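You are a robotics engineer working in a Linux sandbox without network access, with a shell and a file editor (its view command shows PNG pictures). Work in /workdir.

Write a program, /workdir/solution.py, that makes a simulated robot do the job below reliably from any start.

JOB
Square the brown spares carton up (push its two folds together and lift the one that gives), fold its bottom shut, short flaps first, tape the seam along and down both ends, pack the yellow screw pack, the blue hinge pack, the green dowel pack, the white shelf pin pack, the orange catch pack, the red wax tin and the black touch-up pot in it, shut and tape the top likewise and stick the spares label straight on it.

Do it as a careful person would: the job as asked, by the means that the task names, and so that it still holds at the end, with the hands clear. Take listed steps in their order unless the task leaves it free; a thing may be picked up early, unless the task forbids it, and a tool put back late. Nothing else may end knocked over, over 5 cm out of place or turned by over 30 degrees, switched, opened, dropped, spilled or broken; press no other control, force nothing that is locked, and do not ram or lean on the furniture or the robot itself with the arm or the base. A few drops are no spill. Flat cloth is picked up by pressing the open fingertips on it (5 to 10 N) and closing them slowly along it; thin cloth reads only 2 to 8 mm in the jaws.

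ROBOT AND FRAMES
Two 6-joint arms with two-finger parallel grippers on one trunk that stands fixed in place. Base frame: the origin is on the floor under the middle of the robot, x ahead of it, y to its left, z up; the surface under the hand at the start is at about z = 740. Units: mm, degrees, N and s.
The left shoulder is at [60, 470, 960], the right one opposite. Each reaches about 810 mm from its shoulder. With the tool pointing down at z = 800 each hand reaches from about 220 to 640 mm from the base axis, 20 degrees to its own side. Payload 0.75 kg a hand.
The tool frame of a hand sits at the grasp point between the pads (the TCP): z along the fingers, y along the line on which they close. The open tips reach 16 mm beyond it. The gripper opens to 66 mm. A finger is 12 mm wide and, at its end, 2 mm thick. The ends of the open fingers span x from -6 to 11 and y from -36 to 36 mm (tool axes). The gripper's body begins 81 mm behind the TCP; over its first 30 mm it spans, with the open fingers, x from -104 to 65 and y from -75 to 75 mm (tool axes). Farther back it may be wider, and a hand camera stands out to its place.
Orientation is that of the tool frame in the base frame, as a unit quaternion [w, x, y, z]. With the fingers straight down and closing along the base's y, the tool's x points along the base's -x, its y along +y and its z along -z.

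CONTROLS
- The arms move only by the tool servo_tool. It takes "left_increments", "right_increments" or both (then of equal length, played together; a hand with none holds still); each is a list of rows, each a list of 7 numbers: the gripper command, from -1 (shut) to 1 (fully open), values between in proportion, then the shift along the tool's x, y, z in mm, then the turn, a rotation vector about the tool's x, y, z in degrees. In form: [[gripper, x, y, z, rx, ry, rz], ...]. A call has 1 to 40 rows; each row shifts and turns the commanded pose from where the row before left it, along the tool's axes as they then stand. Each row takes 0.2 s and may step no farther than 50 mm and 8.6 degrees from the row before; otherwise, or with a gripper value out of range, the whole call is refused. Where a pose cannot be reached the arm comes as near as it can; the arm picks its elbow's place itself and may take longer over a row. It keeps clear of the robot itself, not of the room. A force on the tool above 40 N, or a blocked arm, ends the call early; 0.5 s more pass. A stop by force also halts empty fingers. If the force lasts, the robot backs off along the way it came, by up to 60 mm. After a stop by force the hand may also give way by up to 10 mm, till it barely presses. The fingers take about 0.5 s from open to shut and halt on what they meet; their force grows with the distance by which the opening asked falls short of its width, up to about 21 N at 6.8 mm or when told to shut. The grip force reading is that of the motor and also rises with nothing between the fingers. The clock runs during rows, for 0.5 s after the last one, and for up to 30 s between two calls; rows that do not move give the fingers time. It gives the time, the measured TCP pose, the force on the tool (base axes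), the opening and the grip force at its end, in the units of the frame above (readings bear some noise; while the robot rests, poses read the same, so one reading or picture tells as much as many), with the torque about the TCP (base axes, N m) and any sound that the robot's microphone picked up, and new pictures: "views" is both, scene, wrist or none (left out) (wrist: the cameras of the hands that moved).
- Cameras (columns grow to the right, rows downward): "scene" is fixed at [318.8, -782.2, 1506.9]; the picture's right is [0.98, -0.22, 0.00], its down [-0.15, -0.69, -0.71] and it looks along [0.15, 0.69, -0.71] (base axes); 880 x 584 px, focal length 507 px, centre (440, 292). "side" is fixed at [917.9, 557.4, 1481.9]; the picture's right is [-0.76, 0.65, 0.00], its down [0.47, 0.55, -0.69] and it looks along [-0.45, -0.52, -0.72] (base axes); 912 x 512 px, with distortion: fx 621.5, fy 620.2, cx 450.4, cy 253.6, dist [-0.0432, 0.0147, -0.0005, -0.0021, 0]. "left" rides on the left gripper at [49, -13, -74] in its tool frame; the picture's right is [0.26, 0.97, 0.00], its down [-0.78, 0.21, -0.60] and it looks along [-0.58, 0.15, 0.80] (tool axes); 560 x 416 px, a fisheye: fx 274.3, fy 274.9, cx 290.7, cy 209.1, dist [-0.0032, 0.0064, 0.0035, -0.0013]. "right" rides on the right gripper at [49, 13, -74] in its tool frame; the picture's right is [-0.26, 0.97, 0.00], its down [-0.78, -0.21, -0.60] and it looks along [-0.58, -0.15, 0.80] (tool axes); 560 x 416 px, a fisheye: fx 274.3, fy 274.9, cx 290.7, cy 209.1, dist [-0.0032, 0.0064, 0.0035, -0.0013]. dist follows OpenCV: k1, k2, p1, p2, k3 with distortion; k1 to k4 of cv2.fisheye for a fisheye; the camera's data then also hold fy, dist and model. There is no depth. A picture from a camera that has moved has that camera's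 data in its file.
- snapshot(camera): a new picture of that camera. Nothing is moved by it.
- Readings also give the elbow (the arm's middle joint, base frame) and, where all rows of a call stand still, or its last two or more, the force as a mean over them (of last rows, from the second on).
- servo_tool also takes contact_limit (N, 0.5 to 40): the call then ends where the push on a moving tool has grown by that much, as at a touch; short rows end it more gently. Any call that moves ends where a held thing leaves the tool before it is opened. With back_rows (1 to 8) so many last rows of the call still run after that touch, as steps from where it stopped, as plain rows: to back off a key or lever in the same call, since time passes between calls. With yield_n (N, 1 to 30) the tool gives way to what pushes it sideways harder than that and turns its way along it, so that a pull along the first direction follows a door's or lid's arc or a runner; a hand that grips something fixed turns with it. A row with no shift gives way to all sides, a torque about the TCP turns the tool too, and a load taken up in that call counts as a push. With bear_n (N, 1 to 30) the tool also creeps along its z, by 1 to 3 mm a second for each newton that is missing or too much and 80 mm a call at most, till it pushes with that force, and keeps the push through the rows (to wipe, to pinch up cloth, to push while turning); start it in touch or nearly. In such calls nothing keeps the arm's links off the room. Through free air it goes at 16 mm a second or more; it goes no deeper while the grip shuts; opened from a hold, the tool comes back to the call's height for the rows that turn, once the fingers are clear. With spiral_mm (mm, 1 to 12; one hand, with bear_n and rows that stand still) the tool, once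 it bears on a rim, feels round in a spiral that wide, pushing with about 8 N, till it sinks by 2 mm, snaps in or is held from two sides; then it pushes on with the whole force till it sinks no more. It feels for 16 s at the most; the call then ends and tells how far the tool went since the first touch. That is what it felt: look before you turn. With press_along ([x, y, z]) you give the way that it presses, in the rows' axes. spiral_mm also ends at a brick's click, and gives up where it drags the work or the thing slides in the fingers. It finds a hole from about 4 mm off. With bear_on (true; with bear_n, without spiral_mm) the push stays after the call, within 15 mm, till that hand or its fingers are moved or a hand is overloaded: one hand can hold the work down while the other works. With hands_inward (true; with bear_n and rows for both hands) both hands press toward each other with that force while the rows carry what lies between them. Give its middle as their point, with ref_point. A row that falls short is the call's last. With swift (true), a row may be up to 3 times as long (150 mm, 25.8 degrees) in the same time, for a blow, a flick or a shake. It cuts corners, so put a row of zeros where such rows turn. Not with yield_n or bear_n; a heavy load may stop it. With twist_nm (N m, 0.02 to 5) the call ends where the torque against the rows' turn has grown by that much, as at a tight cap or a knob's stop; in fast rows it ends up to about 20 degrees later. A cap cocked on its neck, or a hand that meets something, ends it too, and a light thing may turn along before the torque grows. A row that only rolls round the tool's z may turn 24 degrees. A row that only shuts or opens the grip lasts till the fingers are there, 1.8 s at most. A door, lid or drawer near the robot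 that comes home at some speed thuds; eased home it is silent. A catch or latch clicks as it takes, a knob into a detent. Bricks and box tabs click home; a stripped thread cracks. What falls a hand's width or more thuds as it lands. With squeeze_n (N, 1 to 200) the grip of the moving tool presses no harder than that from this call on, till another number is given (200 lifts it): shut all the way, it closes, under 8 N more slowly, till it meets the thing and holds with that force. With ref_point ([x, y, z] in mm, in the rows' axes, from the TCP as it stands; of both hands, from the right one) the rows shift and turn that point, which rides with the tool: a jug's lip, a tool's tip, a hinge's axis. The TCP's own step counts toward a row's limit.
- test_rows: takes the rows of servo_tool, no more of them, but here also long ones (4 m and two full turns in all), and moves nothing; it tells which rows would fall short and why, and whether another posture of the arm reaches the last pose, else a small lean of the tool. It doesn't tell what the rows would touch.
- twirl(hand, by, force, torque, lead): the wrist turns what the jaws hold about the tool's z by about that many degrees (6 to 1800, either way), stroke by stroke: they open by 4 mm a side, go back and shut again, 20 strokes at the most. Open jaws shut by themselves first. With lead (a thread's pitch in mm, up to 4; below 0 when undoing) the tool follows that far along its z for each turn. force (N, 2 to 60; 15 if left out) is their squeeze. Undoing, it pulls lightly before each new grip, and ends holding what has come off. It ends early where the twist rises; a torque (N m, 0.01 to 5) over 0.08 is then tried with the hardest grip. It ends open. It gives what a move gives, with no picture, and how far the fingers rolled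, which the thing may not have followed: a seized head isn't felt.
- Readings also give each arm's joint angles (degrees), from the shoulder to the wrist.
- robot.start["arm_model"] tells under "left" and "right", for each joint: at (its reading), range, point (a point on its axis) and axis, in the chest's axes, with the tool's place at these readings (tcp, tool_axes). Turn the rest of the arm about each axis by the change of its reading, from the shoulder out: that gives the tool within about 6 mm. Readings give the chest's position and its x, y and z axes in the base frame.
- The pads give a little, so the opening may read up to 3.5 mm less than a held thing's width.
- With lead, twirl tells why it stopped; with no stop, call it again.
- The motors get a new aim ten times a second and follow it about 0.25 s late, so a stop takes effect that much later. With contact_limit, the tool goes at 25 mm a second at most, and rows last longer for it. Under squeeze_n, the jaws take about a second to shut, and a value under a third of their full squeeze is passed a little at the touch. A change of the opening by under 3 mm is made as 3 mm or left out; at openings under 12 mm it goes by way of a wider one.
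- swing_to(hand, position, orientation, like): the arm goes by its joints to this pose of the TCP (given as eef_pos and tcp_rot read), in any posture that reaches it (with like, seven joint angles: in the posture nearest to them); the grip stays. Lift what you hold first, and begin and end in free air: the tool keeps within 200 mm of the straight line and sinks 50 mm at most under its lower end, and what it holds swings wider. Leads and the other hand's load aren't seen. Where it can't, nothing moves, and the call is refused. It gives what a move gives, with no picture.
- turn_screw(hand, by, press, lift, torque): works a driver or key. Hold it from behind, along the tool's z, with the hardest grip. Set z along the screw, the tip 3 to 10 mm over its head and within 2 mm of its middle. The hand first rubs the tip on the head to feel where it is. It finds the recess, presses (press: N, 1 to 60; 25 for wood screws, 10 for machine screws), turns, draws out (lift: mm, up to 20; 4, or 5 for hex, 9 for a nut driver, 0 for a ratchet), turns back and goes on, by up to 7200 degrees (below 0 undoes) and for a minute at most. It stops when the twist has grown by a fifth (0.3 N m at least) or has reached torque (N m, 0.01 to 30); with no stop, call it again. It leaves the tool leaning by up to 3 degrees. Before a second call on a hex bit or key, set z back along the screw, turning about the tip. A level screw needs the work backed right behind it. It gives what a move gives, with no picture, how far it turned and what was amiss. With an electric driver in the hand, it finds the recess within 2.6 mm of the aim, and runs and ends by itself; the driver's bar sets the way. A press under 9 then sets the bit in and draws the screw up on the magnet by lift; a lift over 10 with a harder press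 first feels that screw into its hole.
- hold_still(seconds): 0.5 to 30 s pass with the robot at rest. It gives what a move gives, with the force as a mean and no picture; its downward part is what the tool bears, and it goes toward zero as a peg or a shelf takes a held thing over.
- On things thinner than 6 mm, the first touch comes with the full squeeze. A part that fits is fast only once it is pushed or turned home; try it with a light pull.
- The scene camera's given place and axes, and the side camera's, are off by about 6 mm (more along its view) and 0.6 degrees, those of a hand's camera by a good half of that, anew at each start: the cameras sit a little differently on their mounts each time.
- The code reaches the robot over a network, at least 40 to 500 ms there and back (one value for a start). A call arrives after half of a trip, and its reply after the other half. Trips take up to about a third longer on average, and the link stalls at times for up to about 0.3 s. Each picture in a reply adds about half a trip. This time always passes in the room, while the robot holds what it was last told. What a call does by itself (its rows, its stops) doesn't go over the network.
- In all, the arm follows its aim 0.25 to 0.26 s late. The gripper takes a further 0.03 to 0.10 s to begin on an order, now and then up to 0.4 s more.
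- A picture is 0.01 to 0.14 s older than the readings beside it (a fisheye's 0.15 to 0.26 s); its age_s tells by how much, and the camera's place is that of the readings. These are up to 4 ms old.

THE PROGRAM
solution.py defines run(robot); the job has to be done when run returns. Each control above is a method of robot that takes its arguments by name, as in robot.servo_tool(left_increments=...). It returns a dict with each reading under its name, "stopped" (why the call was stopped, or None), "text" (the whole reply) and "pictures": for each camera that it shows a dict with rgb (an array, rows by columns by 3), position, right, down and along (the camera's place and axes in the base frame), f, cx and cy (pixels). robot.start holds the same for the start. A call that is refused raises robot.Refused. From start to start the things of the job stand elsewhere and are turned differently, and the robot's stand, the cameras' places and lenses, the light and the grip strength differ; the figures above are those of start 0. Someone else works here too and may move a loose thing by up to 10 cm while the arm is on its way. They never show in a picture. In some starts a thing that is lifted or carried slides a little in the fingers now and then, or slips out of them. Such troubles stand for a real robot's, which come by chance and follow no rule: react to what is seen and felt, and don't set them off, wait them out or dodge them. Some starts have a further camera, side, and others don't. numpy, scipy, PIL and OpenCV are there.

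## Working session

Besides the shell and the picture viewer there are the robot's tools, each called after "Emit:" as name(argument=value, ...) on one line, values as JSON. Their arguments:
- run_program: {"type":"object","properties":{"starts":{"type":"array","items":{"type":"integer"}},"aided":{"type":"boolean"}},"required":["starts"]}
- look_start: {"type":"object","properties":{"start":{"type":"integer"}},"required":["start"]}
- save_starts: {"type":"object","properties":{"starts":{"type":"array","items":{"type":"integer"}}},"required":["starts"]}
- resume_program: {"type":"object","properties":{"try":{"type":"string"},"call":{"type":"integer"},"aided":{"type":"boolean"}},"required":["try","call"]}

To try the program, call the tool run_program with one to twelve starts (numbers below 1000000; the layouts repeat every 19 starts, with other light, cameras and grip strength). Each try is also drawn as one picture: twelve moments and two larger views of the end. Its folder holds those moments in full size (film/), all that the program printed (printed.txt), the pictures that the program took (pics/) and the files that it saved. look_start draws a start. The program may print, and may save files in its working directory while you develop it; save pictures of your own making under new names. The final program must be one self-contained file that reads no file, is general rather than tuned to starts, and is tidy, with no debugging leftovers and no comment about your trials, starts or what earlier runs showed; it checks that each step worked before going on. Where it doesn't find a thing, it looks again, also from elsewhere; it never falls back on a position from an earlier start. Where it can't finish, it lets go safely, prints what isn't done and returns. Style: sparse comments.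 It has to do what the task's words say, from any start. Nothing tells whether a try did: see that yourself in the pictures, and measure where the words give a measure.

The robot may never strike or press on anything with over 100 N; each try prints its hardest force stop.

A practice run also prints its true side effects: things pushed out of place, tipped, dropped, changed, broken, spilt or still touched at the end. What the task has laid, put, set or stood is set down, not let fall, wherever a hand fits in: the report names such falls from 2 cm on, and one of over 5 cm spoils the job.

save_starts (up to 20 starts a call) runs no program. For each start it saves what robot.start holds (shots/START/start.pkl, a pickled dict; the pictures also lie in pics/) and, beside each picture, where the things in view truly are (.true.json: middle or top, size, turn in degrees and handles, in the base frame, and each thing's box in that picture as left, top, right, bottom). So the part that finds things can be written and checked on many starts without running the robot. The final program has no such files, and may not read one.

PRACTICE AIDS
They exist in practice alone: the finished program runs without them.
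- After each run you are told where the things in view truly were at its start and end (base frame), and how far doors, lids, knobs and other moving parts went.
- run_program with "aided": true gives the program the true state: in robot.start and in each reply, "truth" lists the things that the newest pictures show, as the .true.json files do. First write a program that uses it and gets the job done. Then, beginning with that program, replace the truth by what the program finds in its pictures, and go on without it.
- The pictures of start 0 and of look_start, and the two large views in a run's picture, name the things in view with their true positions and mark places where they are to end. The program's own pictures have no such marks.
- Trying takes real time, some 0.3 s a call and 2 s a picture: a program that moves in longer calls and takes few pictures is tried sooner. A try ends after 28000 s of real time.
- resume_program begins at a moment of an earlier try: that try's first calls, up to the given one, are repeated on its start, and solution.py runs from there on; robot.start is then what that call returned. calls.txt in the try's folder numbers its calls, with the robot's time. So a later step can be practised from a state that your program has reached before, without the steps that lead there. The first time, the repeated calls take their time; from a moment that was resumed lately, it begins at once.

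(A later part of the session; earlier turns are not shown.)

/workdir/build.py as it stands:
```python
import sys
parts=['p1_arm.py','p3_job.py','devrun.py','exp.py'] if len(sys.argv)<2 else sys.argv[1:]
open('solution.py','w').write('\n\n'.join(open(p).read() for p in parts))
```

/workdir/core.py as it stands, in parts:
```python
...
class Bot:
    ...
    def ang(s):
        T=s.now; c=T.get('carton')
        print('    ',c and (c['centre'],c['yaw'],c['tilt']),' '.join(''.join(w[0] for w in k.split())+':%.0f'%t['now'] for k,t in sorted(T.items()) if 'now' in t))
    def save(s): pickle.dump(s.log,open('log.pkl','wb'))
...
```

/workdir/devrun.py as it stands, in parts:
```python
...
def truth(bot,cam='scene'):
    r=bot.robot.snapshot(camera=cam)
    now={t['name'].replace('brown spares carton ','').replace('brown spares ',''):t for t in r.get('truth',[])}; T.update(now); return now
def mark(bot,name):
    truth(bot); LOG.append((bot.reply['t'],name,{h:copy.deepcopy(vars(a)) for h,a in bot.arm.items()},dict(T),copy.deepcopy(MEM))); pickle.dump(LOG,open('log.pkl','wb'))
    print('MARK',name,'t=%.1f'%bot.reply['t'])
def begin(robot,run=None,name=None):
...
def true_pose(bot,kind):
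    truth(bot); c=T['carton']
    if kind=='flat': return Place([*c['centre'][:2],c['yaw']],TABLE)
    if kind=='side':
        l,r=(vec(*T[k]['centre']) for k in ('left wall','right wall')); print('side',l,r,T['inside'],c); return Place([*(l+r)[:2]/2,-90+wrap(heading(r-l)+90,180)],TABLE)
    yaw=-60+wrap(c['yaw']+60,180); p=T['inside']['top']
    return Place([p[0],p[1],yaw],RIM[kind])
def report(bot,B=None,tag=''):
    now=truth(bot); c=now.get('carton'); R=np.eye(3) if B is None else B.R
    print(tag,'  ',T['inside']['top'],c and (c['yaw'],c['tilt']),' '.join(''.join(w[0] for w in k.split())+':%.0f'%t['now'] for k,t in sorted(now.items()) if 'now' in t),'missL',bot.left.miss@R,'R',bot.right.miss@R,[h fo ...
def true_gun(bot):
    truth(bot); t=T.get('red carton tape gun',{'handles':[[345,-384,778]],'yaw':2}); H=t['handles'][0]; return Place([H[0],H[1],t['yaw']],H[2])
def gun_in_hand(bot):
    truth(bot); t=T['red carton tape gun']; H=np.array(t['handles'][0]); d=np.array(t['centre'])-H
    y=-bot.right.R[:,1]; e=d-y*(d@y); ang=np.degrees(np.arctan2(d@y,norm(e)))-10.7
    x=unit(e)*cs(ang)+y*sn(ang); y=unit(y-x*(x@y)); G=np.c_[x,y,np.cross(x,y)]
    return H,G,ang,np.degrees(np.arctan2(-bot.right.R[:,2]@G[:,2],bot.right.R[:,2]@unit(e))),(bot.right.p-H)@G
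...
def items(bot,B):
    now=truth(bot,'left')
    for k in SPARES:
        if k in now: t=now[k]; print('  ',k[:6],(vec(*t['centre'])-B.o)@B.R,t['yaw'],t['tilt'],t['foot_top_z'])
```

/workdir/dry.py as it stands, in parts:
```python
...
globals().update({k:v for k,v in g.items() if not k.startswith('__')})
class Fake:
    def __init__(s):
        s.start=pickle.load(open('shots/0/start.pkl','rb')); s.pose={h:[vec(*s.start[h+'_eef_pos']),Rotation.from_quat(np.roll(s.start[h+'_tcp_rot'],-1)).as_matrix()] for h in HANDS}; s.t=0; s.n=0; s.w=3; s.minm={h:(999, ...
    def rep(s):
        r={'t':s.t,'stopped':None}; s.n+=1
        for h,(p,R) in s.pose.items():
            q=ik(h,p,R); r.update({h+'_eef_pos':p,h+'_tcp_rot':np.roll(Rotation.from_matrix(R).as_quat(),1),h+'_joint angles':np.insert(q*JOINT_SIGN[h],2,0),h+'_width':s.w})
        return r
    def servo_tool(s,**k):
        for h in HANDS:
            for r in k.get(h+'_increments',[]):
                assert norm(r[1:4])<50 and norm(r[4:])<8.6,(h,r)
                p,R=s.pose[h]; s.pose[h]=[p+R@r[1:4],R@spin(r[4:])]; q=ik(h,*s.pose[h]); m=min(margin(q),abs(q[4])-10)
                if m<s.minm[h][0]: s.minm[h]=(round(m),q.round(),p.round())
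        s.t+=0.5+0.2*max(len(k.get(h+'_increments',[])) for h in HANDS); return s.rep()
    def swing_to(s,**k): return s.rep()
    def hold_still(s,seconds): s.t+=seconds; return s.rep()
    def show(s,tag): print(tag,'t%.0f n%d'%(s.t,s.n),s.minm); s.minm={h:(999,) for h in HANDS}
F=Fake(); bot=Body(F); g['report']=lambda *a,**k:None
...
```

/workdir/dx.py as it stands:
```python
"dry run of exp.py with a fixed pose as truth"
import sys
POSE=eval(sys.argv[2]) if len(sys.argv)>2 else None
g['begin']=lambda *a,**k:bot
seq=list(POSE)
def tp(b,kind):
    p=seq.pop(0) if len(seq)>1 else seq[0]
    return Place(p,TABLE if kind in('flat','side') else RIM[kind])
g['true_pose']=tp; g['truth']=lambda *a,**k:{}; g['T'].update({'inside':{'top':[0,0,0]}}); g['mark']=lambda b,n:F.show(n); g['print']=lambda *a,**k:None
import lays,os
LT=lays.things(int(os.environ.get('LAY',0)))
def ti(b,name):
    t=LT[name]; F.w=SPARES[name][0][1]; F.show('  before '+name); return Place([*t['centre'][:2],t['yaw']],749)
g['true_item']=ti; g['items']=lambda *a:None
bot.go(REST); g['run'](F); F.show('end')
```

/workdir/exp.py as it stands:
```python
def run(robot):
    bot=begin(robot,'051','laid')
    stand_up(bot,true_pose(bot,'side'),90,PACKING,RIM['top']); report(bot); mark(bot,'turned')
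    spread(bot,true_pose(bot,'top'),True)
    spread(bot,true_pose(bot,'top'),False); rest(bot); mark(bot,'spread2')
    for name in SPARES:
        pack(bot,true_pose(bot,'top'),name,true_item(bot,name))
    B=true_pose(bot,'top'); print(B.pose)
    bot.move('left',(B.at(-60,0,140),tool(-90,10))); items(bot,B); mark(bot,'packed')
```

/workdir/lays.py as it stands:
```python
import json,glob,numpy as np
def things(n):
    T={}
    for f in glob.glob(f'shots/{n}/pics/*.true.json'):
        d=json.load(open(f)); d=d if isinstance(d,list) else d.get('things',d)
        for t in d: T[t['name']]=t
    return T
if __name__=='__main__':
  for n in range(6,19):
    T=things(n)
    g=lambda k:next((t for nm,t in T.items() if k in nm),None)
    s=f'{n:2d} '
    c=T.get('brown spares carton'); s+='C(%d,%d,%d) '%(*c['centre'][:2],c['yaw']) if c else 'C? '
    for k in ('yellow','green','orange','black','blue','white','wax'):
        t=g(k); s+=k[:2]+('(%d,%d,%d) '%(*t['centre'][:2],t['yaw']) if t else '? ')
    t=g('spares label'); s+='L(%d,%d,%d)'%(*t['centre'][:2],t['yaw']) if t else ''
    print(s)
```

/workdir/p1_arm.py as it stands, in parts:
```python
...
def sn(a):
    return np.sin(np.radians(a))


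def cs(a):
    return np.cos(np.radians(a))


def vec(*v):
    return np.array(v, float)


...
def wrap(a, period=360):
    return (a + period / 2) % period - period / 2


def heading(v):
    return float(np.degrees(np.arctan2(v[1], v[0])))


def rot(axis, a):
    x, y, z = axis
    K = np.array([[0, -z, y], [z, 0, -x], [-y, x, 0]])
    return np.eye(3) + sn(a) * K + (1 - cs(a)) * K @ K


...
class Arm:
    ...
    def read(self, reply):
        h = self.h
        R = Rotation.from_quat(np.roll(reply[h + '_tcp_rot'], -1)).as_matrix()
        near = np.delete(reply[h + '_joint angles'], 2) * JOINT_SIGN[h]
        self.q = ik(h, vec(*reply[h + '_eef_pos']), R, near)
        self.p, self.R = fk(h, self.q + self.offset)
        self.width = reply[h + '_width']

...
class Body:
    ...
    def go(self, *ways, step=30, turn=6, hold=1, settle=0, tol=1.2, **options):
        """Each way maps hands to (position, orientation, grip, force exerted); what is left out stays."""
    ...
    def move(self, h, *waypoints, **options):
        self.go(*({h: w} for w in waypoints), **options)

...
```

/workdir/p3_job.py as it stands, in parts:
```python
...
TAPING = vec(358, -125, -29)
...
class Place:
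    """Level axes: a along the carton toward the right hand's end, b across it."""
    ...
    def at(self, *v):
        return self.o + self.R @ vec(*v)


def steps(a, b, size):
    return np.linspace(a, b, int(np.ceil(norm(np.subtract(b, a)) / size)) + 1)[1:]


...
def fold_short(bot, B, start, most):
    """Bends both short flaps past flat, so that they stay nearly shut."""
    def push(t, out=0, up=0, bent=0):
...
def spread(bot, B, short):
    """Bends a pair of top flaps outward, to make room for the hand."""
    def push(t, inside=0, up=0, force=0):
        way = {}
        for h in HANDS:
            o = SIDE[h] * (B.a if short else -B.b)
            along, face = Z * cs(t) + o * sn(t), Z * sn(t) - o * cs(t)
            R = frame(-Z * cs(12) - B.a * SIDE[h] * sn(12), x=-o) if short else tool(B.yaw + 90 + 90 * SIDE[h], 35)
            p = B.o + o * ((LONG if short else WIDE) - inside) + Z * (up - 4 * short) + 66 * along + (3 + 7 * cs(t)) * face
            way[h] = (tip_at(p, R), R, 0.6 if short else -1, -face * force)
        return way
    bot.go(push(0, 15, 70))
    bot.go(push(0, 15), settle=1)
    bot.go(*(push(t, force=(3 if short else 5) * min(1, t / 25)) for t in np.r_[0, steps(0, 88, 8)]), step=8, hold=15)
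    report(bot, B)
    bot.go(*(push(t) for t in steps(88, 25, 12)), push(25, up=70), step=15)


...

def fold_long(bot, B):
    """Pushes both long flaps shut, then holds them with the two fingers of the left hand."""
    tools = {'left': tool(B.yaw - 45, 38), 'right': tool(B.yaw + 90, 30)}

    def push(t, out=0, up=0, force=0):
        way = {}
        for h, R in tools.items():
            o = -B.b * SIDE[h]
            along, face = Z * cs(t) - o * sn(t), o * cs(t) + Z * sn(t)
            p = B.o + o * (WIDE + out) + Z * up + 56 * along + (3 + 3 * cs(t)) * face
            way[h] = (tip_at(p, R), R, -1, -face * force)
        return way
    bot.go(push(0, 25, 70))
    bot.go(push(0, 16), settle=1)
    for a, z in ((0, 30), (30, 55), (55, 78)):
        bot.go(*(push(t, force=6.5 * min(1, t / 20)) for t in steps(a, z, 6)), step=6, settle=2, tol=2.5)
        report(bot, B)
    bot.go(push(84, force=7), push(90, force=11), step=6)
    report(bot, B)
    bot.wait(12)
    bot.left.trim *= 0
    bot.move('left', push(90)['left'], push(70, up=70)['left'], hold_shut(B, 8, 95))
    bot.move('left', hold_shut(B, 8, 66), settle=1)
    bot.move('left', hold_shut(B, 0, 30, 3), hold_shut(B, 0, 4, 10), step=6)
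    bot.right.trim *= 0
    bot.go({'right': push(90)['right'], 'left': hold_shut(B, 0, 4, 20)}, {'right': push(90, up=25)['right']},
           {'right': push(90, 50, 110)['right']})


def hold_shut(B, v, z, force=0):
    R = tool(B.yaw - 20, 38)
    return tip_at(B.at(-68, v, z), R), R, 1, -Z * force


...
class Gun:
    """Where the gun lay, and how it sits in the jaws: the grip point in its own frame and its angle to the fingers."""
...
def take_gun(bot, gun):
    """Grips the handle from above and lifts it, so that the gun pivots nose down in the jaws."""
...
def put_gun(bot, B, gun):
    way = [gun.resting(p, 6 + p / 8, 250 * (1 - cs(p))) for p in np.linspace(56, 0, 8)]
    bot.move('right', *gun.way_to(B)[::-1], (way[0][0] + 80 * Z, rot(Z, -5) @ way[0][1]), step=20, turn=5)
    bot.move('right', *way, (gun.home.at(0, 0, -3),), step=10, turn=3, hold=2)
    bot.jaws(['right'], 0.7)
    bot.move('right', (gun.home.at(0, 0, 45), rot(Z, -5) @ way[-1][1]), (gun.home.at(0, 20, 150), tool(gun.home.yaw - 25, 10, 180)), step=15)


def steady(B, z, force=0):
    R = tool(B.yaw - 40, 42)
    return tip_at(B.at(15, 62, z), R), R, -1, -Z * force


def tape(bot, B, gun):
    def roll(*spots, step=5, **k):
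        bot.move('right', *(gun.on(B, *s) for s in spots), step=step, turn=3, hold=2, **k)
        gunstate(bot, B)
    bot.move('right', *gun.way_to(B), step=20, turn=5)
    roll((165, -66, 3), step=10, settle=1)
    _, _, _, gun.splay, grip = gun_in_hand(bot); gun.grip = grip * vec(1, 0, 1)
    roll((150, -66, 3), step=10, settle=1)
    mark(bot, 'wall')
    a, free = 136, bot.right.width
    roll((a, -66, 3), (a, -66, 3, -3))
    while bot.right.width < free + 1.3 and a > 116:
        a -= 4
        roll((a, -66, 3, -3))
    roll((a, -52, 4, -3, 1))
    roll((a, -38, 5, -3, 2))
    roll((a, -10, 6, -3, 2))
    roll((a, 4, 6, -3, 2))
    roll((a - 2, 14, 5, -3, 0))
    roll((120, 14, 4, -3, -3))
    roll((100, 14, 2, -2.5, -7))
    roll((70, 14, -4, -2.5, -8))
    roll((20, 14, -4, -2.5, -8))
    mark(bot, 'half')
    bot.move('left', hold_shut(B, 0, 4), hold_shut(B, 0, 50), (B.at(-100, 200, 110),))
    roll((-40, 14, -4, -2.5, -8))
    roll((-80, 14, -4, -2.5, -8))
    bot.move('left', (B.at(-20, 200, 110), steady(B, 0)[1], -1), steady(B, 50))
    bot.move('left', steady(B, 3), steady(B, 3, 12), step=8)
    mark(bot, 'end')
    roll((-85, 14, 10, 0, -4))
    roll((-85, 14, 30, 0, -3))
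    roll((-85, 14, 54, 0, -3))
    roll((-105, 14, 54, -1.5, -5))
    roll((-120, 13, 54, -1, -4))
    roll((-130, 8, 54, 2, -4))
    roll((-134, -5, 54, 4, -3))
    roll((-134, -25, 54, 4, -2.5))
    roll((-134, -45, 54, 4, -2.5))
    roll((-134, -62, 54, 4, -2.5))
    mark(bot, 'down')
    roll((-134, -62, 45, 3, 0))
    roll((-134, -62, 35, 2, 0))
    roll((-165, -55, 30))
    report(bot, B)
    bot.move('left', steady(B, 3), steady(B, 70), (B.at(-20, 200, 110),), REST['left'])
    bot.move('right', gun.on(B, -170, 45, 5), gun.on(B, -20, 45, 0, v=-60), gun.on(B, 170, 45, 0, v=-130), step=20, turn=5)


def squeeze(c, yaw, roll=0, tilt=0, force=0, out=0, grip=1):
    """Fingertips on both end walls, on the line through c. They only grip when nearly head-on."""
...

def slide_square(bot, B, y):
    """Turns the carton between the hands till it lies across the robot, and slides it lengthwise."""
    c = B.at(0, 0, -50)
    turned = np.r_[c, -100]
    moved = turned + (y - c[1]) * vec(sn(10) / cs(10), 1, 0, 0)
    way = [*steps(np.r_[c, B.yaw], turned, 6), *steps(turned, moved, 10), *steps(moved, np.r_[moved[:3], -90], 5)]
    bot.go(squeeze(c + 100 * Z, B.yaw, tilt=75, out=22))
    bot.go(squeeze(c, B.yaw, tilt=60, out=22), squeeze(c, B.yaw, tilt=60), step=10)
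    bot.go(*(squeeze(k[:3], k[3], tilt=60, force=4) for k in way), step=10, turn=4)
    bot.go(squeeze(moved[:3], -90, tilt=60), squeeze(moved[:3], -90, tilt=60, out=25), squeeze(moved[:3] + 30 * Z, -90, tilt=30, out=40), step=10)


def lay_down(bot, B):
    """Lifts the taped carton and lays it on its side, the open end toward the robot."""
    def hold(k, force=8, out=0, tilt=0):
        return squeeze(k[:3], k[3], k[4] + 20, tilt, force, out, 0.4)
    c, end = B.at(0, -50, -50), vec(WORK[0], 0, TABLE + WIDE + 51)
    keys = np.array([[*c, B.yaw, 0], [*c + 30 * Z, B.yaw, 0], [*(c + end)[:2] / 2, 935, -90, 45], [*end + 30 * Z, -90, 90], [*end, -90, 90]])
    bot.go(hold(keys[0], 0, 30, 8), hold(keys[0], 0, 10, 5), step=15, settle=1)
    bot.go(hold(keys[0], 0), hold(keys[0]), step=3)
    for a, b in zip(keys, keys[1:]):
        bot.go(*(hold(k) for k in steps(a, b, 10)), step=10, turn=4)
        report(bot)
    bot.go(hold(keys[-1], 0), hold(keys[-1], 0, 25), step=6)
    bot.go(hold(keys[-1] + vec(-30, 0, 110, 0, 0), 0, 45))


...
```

Emit:
resume_program(try="runs/051_start0", call=196, aided=true)

```text
start 0: the program crashed; ended at 532 s after 24 calls; force stops 0; side effects: none; picture: runs/052_start0/film.png
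truly, at the start (base frame, mm): brown spares carton middle [405.0, 20.0, 742.0], turned -95.0 degrees; yellow screw pack middle [386.0, 237.0, 766.0], turned -67.0 degrees; brown spares carton inside top [361.0, 23.0, 828.0], turned -95.0 degrees; blue hinge pack middle [354.0, 331.0, 762.0], turned -74.0 degrees; green dowel pack middle [462.0, 262.0, 769.0], turned -76.0 degrees; white shelf pin pack middle [430.0, 357.0, 764.0], turned -65.0 degrees; orange catch pack middle [538.0, 287.0, 763.0], turned -69.0 degrees; red wax tin middle [511.0, 384.0, 761.0], turned -71.0 degrees; black touch-up pot middle [612.0, 317.0, 769.0], turned -71.0 degrees; spares label middle [436.0, -502.0, 824.0], turned -90.0 degrees; brown spares carton back bottom flap middle [297.0, -141.0, 752.0], turned to 0.0 degrees (shut 90.0, open 0.0); brown spares carton back wall middle [390.0, -150.0, 752.0], turned to 178.0 degrees (shut 90.0, open 0.0); brown spares carton front bottom flap middle [312.0, 28.0, 742.0], turned to 0.0 degrees (shut 90.0, open 0.0); brown spares carton right bottom flap middle [297.0, -177.0, 745.0], turned to -0.0 degrees (shut 90.0, open 0.0); brown spares carton left bottom flap middle [319.0, 62.0, 749.0], turned to 0.0 degrees (shut 90.0, open 0.0); brown spares carton right wall middle [387.0, -185.0, 745.0], turned to 2.0 degrees (shut 90.0, open 0.0)
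truly, at the end (base frame, mm): brown spares carton middle [448.0, -26.0, 792.0], turned -90.0 degrees; yellow screw pack middle [387.0, 241.0, 766.0], turned -68.0 degrees; brown spares carton inside top [361.0, -26.0, 748.0], turned -90.0 degrees; blue hinge pack middle [354.0, 332.0, 762.0], turned -75.0 degrees; green dowel pack middle [462.0, 262.0, 769.0], turned -77.0 degrees; white shelf pin pack middle [430.0, 357.0, 764.0], turned -66.0 degrees; orange catch pack middle [538.0, 287.0, 763.0], turned -70.0 degrees; red wax tin middle [511.0, 384.0, 761.0], turned -72.0 degrees; black touch-up pot middle [612.0, 318.0, 769.0], turned -72.0 degrees; spares label middle [436.0, -502.0, 824.0], turned -90.0 degrees; brown spares carton front top flap middle [447.0, -26.0, 886.0], turned to 1.0 degrees (shut 90.0, open 0.0); brown spares carton left top flap middle [362.0, 95.0, 882.0], turned to 0.8 degrees (shut 90.0, open 0.0); brown spares carton right top flap middle [361.0, -147.0, 882.0], turned to 0.6 degrees (shut 90.0, open 0.0); brown spares carton front bottom flap middle [405.0, -26.0, 742.0], turned to 90.1 degrees (shut 90.0, open 0.0); brown spares carton back top flap middle [275.0, -26.0, 886.0], turned to 1.2 degrees (shut 90.0, open 0.0); brown spares carton left wall middle [362.0, 96.0, 792.0], turned to 89.8 degrees (shut 90.0, open 0.0)
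truly, parts that move: brown spares carton back bottom flap turns from 90 (shut) to 0 (open) degrees: 0 at the start, 0 to 0 on the way, 0 at the end; brown spares carton back wall turns from 90 (shut) to 0 (open) degrees: 178 at the start, 178 to 178 on the way, 178 at the end; brown spares carton front bottom flap turns from 90 (shut) to 0 (open) degrees: 0 at the start, 0 to 90.1 on the way, 90.1 at the end; brown spares carton right bottom flap turns from 90 (shut) to 0 (open) degrees: -0 at the start, -0 to 90 on the way, 89.9 at the end; brown spares carton left bottom flap turns from 90 (shut) to 0 (open) degrees: 0 at the start, 0 to 90 on the way, 89.9 at the end; brown spares carton right wall turns from 90 (shut) to 0 (open) degrees: 2 at the start, 2 to 89.8 on the way, 89.8 at the end; brown spares carton left wall turns from 90 (shut) to 0 (open) degrees: 89.7 at the start, 89.7 to 89.8 on the way, 89.8 at the end; brown spares carton left top flap turns from 90 (shut) to 0 (open) degrees: 0 at the start, 0 to 0.9 on the way, 0.8 at the end
side [486. 121. 828.] [ 485. -123.  828.] {'name': 'brown spares carton inside', 'top': [530.0, -1.0, 829.0], 'size': [228.0, 158.0], 'yaw': -90.0} {'name': 'brown spares carton', 'centre': [485.0, -1.0, 915.0], 'size': [240.0, 101.0, 4.0], 'yaw': -90.0, 'tilt': 180, 'foot_top_z': [914.0, 917.0]}
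    [530.0, -1.0, 829.0] (-90.0, 90) btf:1 ftf:1 lbf:90 ltf:1 lw:90 rtf:1 rw:90 missL [-0.6 -0.3 -3.9] R [ 2.4  0.5 -1.5] []
MARK turned t=499.4
    [530.0, -1.0, 829.0] (-90.0, 90) ftf:1 ltf:1 lw:90 rtf:1 rw:90 missL [-1.7 -2.2 -4.9] R [ 0.3 -0.8 -1.7] []
Traceback (most recent call last):
  File "solution.py", line 711, in run
    spread(bot,true_pose(bot,'top'),False); rest(bot); mark(bot,'spread2')
    ~~~~~~^^^^^^^^^^^^^^^^^^^^^^^^^^^^^^^^
  File "solution.py", line 404, in spread
    bot.go(*(push(t, force=(3 if short else 5) * min(1, t / 25)) for t in np.r_[0, steps(0, 88, 8)]), step=8, hold=15)
    ~~~~~~^^^^^^^^^^^^^^^^^^^^^^^^^^^^^^^^^^^^^^^^^^^^^^^^^^^^^^^^^^^^^^^^^^^^^^^^^^^^^^^^^^^^^^^^^^^^^^^^^^^^^^^^^^^^
  File "solution.py", line 243, in go
    plans = {h: self.arm[h].plan(*way.get(h, ())) for h in rows}
                ~~~~~~~~~~~~~~~~^^^^^^^^^^^^^^^^^
  File "solution.py", line 195, in plan
    raise Stuck(f'the {self.h} hand cannot reach {np.round(p)}')
<run_path>.Stuck: the left hand cannot reach [674.   8. 892.]
```

```bash
cd /workdir; python - <<'E'
s=open('devrun.py').read()
s=s.replace("""p=T['inside']['top']
    return""","""p=vec(*c['centre'])+rot(Z,yaw)[:,1]*(87 if kind=='bottom' else -87)
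    return""")
s=s.replace("    truth(bot); c=T['carton']\n","    any('carton' in truth(bot,cam) for cam in ('scene','side','left','right')); c=T['carton']\n")
s=s.replace("print('side',l,r,T['inside'],c); ","")
s=s.replace("T['inside']['top'],c and (c['yaw'],c['tilt'])","c and (c['centre'],c['yaw'],c['tilt'])")
open('devrun.py','w').write(s)
E
python build.py
```

```text
(no output)
```

Emit:
resume_program(try="runs/051_start0", call=196, aided=true)

```text
start 0: the program ran to its end; ended at 821 s after 149 calls; force stops 0; side effects: none; picture: runs/053_start0/film.png
truly, at the start (base frame, mm): brown spares carton middle [405.0, 20.0, 742.0], turned -95.0 degrees; yellow screw pack middle [386.0, 237.0, 766.0], turned -67.0 degrees; brown spares carton inside top [361.0, 23.0, 828.0], turned -95.0 degrees; blue hinge pack middle [354.0, 331.0, 762.0], turned -74.0 degrees; green dowel pack middle [462.0, 262.0, 769.0], turned -76.0 degrees; white shelf pin pack middle [430.0, 357.0, 764.0], turned -65.0 degrees; orange catch pack middle [538.0, 287.0, 763.0], turned -69.0 degrees; red wax tin middle [511.0, 384.0, 761.0], turned -71.0 degrees; black touch-up pot middle [612.0, 317.0, 769.0], turned -71.0 degrees; spares label middle [436.0, -502.0, 824.0], turned -90.0 degrees; brown spares carton back bottom flap middle [297.0, -141.0, 752.0], turned to 0.0 degrees (shut 90.0, open 0.0); brown spares carton back wall middle [390.0, -150.0, 752.0], turned to 178.0 degrees (shut 90.0, open 0.0); brown spares carton front bottom flap middle [312.0, 28.0, 742.0], turned to 0.0 degrees (shut 90.0, open 0.0); brown spares carton right bottom flap middle [297.0, -177.0, 745.0], turned to -0.0 degrees (shut 90.0, open 0.0); brown spares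 carton left bottom flap middle [319.0, 62.0, 749.0], turned to 0.0 degrees (shut 90.0, open 0.0); brown spares carton right wall middle [387.0, -185.0, 745.0], turned to 2.0 degrees (shut 90.0, open 0.0)
truly, at the end (base frame, mm): brown spares carton middle [447.0, -27.0, 792.0], turned -91.0 degrees; yellow screw pack middle [323.0, -23.0, 763.0], turned -92.0 degrees; brown spares carton inside top [360.0, -26.0, 748.0], turned -91.0 degrees; blue hinge pack middle [393.0, 45.0, 760.0], turned 89.0 degrees; green dowel pack middle [403.0, -30.0, 765.0], turned -89.0 degrees; white shelf pin pack middle [325.0, 49.0, 762.0], turned 89.0 degrees; orange catch pack middle [314.0, -111.0, 761.0], turned -80.0 degrees; red wax tin middle [390.0, -107.0, 759.0], turned -72.0 degrees; black touch-up pot middle [329.0, -23.0, 800.0], turned -75.0 degrees; spares label middle [436.0, -502.0, 824.0], turned -90.0 degrees; brown spares carton left top flap middle [362.0, 128.0, 867.0], turned to -49.1 degrees (shut 90.0, open 0.0); brown spares carton front top flap middle [480.0, -28.0, 871.0], turned to -50.3 degrees (shut 90.0, open 0.0); brown spares carton back top flap middle [239.0, -25.0, 870.0], turned to -51.3 degrees (shut 90.0, open 0.0); brown spares carton left wall middle [362.0, 96.0, 792.0], turned to 89.8 degrees (shut 90.0, open 0.0); brown spares carton back wall middle [273.0, -25.0, 792.0], turned to 90.2 degrees (shut 90.0, open 0.0); brown spares carton left bottom flap middle [361.0, 52.0, 745.0], turned to 89.7 degrees (shut 90.0, open 0.0)
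truly, parts that move: brown spares carton back bottom flap turns from 90 (shut) to 0 (open) degrees: 0 at the start, 0 to 90.1 on the way, 90 at the end; brown spares carton back wall turns from 90 (shut) to 0 (open) degrees: 178 at the start, 90.2 to 178 on the way, 90.2 at the end; brown spares carton front bottom flap turns from 90 (shut) to 0 (open) degrees: 0 at the start, 0 to 90.1 on the way, 90 at the end; brown spares carton right bottom flap turns from 90 (shut) to 0 (open) degrees: -0 at the start, -0 to -0 on the way, -0 at the end; brown spares carton left bottom flap turns from 90 (shut) to 0 (open) degrees: 0 at the start, 0 to 89.9 on the way, 89.7 at the end; brown spares carton right wall turns from 90 (shut) to 0 (open) degrees: 2 at the start, 2 to 89.8 on the way, 89.8 at the end; brown spares carton left wall turns from 90 (shut) to 0 (open) degrees: 89.8 at the start, 89.7 to 89.8 on the way, 89.8 at the end; brown spares carton left top flap turns from 90 (shut) to 0 (open) degrees: 0 at the start, -87.6 to 0.8 on the way, -49.1 at the end
    ([449.0, -26.0, 792.0], -90.0, 90) btf:1 ftf:1 lbf:90 ltf:1 lw:90 rtf:0 rw:90 missL [-0.7 -1.1 -2.8] R [ 2.6  0.7 -2.4] []
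MARK turned t=499.5
    ([448.0, -26.0, 792.0], -90.0, 90) btf:1 lbf:90 ltf:-88 lw:90 rtf:-86 rw:90 missL [ 2.9 -2.3 -0.9] R [-2.2 -0.7  0.5] []
    ([448.0, -30.0, 792.0], -92.0, 90) bbf:90 btf:-91 bw:90 fbf:90 ftf:-90 rw:90 missL [ 6.7 -7.   2.1] R [ 0.5  5.6 -1.2] []
MARK spread2 t=550.6
yellow screw pack 47.4 [-1.   0.6 -0.4]
    47.4 [-1.1 -0.1 -0.6]
blue hinge pack 43.4 [-0.8  0.7 -2. ]
    43.4 [ 1.3  2.  -0.7]
green dowel pack 43.7 [0.  0.9 0.2]
    43.7 [ 0.2 -0.8 -0.1]
white shelf pin pack 39.0 [-1.1 -2.4 -1.2]
    39.0 [-0.6 -0.7 -0.3]
orange catch pack 38.9 [ 0.4 -0.1  0.1]
    38.7 [-1.9 -7.3  6.5]
red wax tin 50.4 [ 1.8  0.9 -1.2]
    50.4 [ 1.2  1.5 -1.3]
black touch-up pot 41.0 [-1.4 -0.4 -5.5]
    41.0 [-1.7 -1.4 -1.3]
[360.  -25.5 -91. ]
   yellow [ -1.8 -37.1 -81.5] -92.0 3 [743.0, 782.0]
   blue h [-71.   31.8 -84.5] 89.0 0 [747.0, 773.0]
   green  [  3.8  43.1 -79.5] -89.0 3 [743.0, 787.0]
   white  [-73.9 -36.3 -82.5] 89.0 0 [747.0, 777.0]
   orange [ 86.3 -44.5 -83.5] -80.0 0 [747.0, 775.0]
   red wa [ 81.   31.4 -85.5] -72.0 0 [747.0, 771.0]
   black  [ -1.9 -31.1 -44.5] -75.0 3 [779.0, 822.0]
MARK packed t=820.0
```

View /workdir/runs/053_start0/film.png

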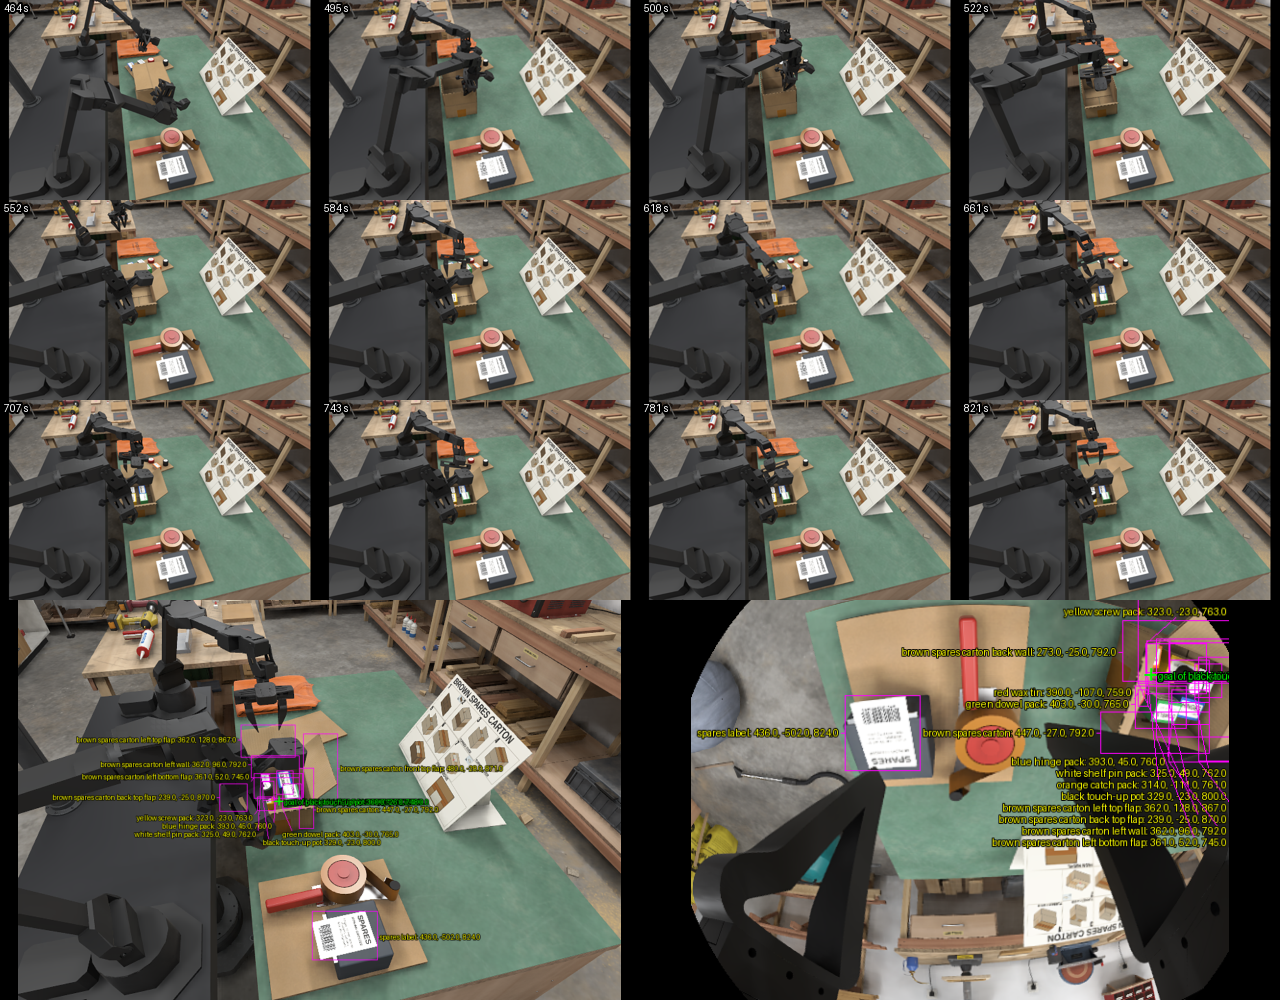

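```bash
cd /workdir
cut -c1-170 runs/046_start0/printed.txt; tail -3 runs/053_start0/calls.txt
python - <<'E'
s=open('/workdir/dry.py').read()
s=s.replace("class Fake:","""HP=np.array([(0,36,16),(0,-36,16)]+[(x,y,z) for x in(-20,20) for y in(-75,75) for z in(-70,-97)]+[(62,y,z) for y in(-25,25) for z in(-66,-88)]+[(-110,y,z) for y in(-21,21) for z in(-95,-132)]+[(42*cs(a),42*sn(a),z) for a in range(0,360,45) for z in(-110,-170,-235)],float)
def clear(p,R):
    P=p+HP@R.T; dx,dz=P[:,0]-170,P[:,2]-833
    plat=np.where((dx>0)&(dz>0),np.hypot(dx,dz),np.maximum(dx,dz)); return round(plat.min()),round(P[2:,2].min()-740)
class Fake:""")
s=s.replace("                if m<s.minm","                s.cl[h]=tuple(map(min,s.cl.get(h,(999,999)),clear(*s.pose[h])))\n                if m<s.minm")
s=s.replace("s.t=0; s.n=0;","s.t=0; s.n=0; s.cl={};")
s=s.replace("print(tag,'t%.0f n%d'%(s.t,s.n),s.minm);","print(tag,'t%.0f n%d'%(s.t,s.n),*[(h[0],m[0],*m[1].astype(int).tolist()).__repr__().replace(', ',' ') for h,m in s.minm.items() if len(m)>1],'plat/table',*s.cl.values()); s.cl={};")
open('/workdir/dry.py','w').write(s)
E
```

```text
(np.float64(-0.7581326865667766), np.float64(32.91295870295148), array([-10. ,  -1.1,  -4.5]))
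MARK gun t=246.4
  roller [166.   -0.1 -64. ] lam 4 oop 0 phi 33 tw -0 [-11.    1.3 -10.4] w 21.8 miss [ 0.2 -0.2  0.3] []
  roller [150.    2.6 -66. ] lam 4 oop 0 phi 33 tw -0 [-10.4   1.4  -9.8] w 21.8 miss [-0.8  0.9 -0.2] []
MARK wall t=263.9
  roller [138.6   9.1 -64. ] lam 5 oop 3 phi 30 tw 7 [-12.2   2.9 -10.4] w 23.0 miss [ 4.2 -3.1  4.5] []
  roller [136.8   8.6 -64.9] lam 4 oop 2 phi 30 tw 6 [-12.3   2.1 -10. ] w 23.2 miss [ 8.5 -2.8  3.4] []
  roller [135.7   8.8 -53. ] lam 5 oop 3 phi 30 tw 6 [-11.6   2.3 -10. ] w 23.4 miss [ 9.6 -3.6  0.7] []
  roller [137.2   7.3 -38.3] lam 7 oop 2 phi 31 tw 7 [-11.5   3.1 -10. ] w 23.4 miss [ 8.3 -3.7  1.5] ['rip']
  roller [136.6   9.3  -5.2] lam 8 oop 3 phi 30 tw 7 [-11.8   2.7  -9.8] w 23.4 miss [ 6.5 -5.   6.9] ['rip']
  roller [78.6 15.  15.5] lam -1 oop 3 phi 31 tw -1 [-13.1   1.2  -9.6] w 21.9 miss [-14.2   1.8  11.9] ['rip']
  roller [76.1 16.1 18.1] lam -2 oop 3 phi 30 tw 0 [-13.5   2.  -10.8] w 21.8 miss [-14.1   3.5   4.4] []
  roller [69.  11.7 14.8] lam -3 oop 2 phi 31 tw -0 [-13.2   1.4  -9.2] w 21.8 miss [-10.    3.4  -0.1] ['rip']
  roller [59.  10.4 14.4] lam -4 oop 2 phi 31 tw -1 [-14.    1.   -9.7] w 21.8 miss [-7.   1.8  0. ] ['rip']
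  roller [37.7  9.2 14.3] lam -8 oop 2 phi 31 tw -0 [-13.6   1.2  -9.7] w 21.8 miss [-8.6  2.3 -1.5] ['rip']
  roller [-10.9   9.8  14.3] lam -8 oop 2 phi 31 tw -0 [-13.3   1.9  -9.7] w 21.8 miss [-6.5  2.7 -1.9] ['rip']
MARK half t=293.4
  roller [-72.6   7.5  14.9] lam -9 oop 1 phi 31 tw -1 [-13.5   0.8  -8.5] w 21.8 miss [-7.1  0.8 -1.7] ['rip', 'rip']
  roller [-114.8    7.6   13.9] lam -9 oop 1 phi 31 tw -1 [-13.1   0.4  -8.9] w 21.8 miss [-9.6  0.8 -3. ] ['rip']
MARK end t=312.7
  roller [-124.9    2.3    8. ] lam 4 oop 0 phi 33 tw -6 [-14.6  -0.4  -8.2] w 23.0 miss [-10.9  -0.4  -2.3] []
  roller [-135.5   -1.4   -5. ] lam 21 oop -1 phi 33 tw -7 [-14.4  -1.6  -7.1] w 23.4 miss [-12.9  -2.   -2.4] ['rip']
  roller [-133.6   -1.6  -26.8] lam 44 oop -0 phi 34 tw -7 [-14.8  -0.6  -5.7] w 23.7 miss [-14.9  -4.6  -4.1] ['rip']
  roller [-167.8   -2.7  -43.8] lam 39 oop -1 phi 34 tw -7 [-14.1  -1.3  -5.9] w 23.4 miss [-8.1 -2.2 -5.2] []
  roller [-171.8   -4.2  -37. ] lam 41 oop -2 phi 34 tw -7 [-14.   -0.9  -5.5] w 23.4 miss [-6.  -1.3 -4.6] []
  roller [-143.2   -1.9  -18.2] lam 48 oop -2 phi 34 tw -7 [-14.4  -0.9  -6.2] w 23.4 miss [ 5.1  2.6 -3.2] []
  roller [-135.9   -4.2  -14.9] lam 52 oop -2 phi 34 tw -7 [-14.2  -1.1  -5. ] w 23.4 miss [ 1.7  0.2 -2.2] ['rip']
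  roller [-134.8   -0.9  -34.1] lam 52 oop -1 phi 34 tw -7 [-14.8  -0.6  -6.1] w 23.5 miss [ 0.1  0.5 -3.4] ['rip']
  roller [-135.8   -1.1  -51.7] lam 52 oop -1 phi 34 tw -7 [-14.   -1.   -6.2] w 23.5 miss [ 1.1 -0.2 -0. ] ['rip']
  roller [-135.1   -2.   -67.1] lam 52 oop -1 phi 34 tw -7 [-14.2  -0.   -6.7] w 23.5 miss [ 0.6 -0.2  0.7] []
MARK down t=347.1
  roller [-135.9   -1.4  -63.8] lam 44 oop -1 phi 34 tw -8 [-14.2  -0.8  -5.4] w 23.7 miss [-5.2 -0.9 -1.6] []
  roller [-140.2    0.7  -59.8] lam 34 oop -0 phi 34 tw -7 [-14.4  -0.5  -6.5] w 23.7 miss [-10.   -1.8   3.4] ['snap']
  roller [-175.8    0.6  -63.1] lam 27 oop -1 phi 34 tw -7 [-15.   -1.7  -5.8] w 23.4 miss [-1.3  0.8 -0.5] []
    [367.0, -125.0, 921.0] (-32.0, 90) bbf:90 bw:90 fbf:90 lbf:90 rbf:90 missL [ 1.  -2.4  6.5] R [-1.3  0.8 -0.5] []
MARK taped t=371.6
[ 348. -383.  778.]
MARK put t=406.1
343 820.0 s servo_tool
344 820.5 s snapshot
345 821.0 s snapshot
```

```bash
cd /workdir; python - <<'E'
s=open('p3_job.py').read()
i,j=s.index('def slide_square'),s.index('def lay_down')
s=s[:i]+'''def slide(bot, B, pose):
    """Turns the carton between the hands, pushes it lengthwise to the pose and turns it again."""
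    def hold(k, tilt=60, force=0, out=0, up=0):
        return squeeze(vec(k[0], k[1], B.o[2] - 40 + up), k[2], 0, tilt, force, out)
    course = np.clip(-90 + wrap(heading(pose - B.pose) + 90, 180), -108, -50)
    end = B.pose[:2] + vec(cs(course), sn(course)) * (pose[1] - B.pose[1]) / sn(course)
    keys = np.array([B.pose, [*B.pose[:2], course], [*end, course], [*end, pose[2]]])
    bot.go(hold(keys[0], 75, out=25, up=90))
    bot.go(hold(keys[0], out=22), hold(keys[0], out=2), step=10)
    for a, b in zip(keys, keys[1:]):
        bot.go(hold(a, force=6), *(hold(k, force=6) for k in steps(a, b, 8)), step=8, turn=4)
        report(bot, Place(b, 0)); print(b)
    bot.go(hold(keys[-1], out=2), hold(keys[-1], out=25), hold(keys[-1], 75, out=30, up=90), step=12)


'''+s[j:]
s=s.replace('''def fold_long(bot, B):''','''def fold_long(bot, B, start):''')
s=s.replace('''    bot.go(push(0, 25, 70))
    bot.go(push(0, 16), settle=1)
    for a, z in ((0, 30), (30, 55), (55, 78)):
        bot.go(*(push(t, force=6.5 * min(1, t / 20)) for t in steps(a, z, 6)), step=6, settle=2, tol=2.5)''','''    bot.go(push(start, 25 - start * 0.6, 80))
    bot.go(push(start, 16 - start * 0.7), settle=1)
    for a, z in ((start, 30), (30, 55), (55, 78)):
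        bot.go(*(push(t, force=6.5 * min(1, (t - start) / (20 - start / 2))) for t in steps(a, z, 6)), step=6, settle=2, tol=2.5)''')
i,j=s.index("    roll((165, -66, 3), step=10, settle=1)"),s.index("    report(bot, B)\n    bot.move('left', steady(B, 3), steady(B, 70)")
s=s[:i]+'''    roll((165, -66, 3), step=10, settle=1)
    _, _, _, gun.splay, grip = gun_in_hand(bot); gun.grip = grip * vec(1, 0, 1)
    roll((150, -66, 3), step=10, settle=1)
    mark(bot, 'wall')
    a, free = 136, bot.right.width
    roll((a, -66, 3), (a, -66, 3, -3, 0, -7))
    while bot.right.width < free + 1.3 and a > 116:
        a -= 4
        roll((a, -66, 3, -3, 0, -7))
    roll((a, -52, 4, -3, 1, -7), (a, -38, 5, -3, 1, -7))
    roll((a, -8, 5, -3, 1, -7))
    roll((136, 0, 4, -1.8, 1, -5))
    roll((134, 9, 2, -1.5, 0, -4))
    roll((125, 14, -1, -1.2, -3, -3))
    roll((110, 14, -4, -1.2, -6, -2))
    roll((80, 14, -6, -1.2, -7, -1))
    roll((0, 14, -6, -1.2, -7, -1))
    mark(bot, 'half')
    bot.move('left', hold_shut(B, 0, 4), hold_shut(B, 0, 50), (B.at(-100, 200, 110),))
    roll((-95, 14, -6, -1.2, -7, -1))
    bot.move('left', (B.at(-20, 200, 110), steady(B, 0)[1], -1), steady(B, 50))
    bot.move('left', steady(B, 3), steady(B, 3, 12), step=8)
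    mark(bot, 'end')
    roll((-95, 14, 10, 0, -4))
    roll((-95, 14, 30, 0, -3))
    roll((-95, 14, 54, 0, -3, 2))
    roll((-110, 14, 54, -0.8, -4, 2))
    roll((-123, 14, 54, -0.5, -4, 2))
    roll((-131, 9, 54, 1.5, -3, 2))
    roll((-134, -5, 54, 3.5, -1.5, 2))
    roll((-134, -25, 54, 4, -1.5, 2))
    roll((-134, -62, 54, 4, -1.5, 2))
    mark(bot, 'down')
    roll((-134, -62, 45, 3, 0))
    roll((-134, -62, 35, 2, 0))
    roll((-165, -55, 30))
'''+s[j:]
open('p3_job.py','w').write(s)
s=open('dx.py').read()
s=s.replace("g['true_item']","g['true_gun']=lambda b:(setattr(F,'w',22),Place([348,-383,2],778))[1]; g['gunstate']=lambda *a:None; g['gun_in_hand']=lambda b:(0,0,0,33,vec(-11,0,-10)); g['true_item']")
open('dx.py','w').write(s)
E
cat > exp.py <<'E'
def run(robot):
    bot=begin(robot,'053','packed')
    fold_short(bot,true_pose(bot,'top'),-49,133); report(bot); mark(bot,'short2')
    slide(bot,true_pose(bot,'top'),TAPING); report(bot); mark(bot,'slid2')
    fold_long(bot,true_pose(bot,'top'),-50); report(bot); mark(bot,'long2')
    gun=Gun(true_gun(bot),bot.right); take_gun(bot,gun); mark(bot,'gun2')
    B=true_pose(bot,'top'); tape(bot,B,gun); mark(bot,'taped2')
    put_gun(bot,B,gun); mark(bot,'put2')
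E
python build.py; python dry.py dx.py "[[360,-25,-90],[360,-25,-90],[358,-125,-29]]" 2>&1 | tail -12
```

```text
short2 t38 n8 ('l' 31 -49 34 92 -20 41 -125) ('r' 27 44 28 102 23 37 117) plat/table (126, 124) (125, 124)
slid2 t62 n14 ('l' 8 -63 29 99 -4 18 6) ('r' 15 23 55 50 23 92 -132) plat/table (21, 108) (118, 107)
long2 t104 n30 ('l' 19 -72 38 84 30 29 -46) ('r' 8 44 9 125 28 18 -42) plat/table (38, 100) (80, 139)
gun2 t121 n35 ('r' 6 13 6 95 4 96 -169) plat/table (64, 106)
wall t136 n40 ('r' 13 10 2 78 10 113 -148) plat/table (307, 306)
half t160 n54 ('r' 43 27 12 86 19 53 -43) plat/table (321, 307)
end t174 n58 ('l' 12 -55 40 77 -25 22 34) ('r' 50 50 -2 90 12 60 -12) plat/table (48, 110) (294, 387)
down t198 n67 ('r' 33 106 37 76 -65 90 42) plat/table (90, 183)
taped2 t217 n72 ('l' 12 -55 39 76 -25 22 34) ('r' 35 105 35 77 -65 89 42) plat/table (103, 196) (150, 130)
put2 t241 n77 ('r' 8 14 3 103 -3 60 -167) plat/table (63, 103)
end t241 n77 plat/table
```

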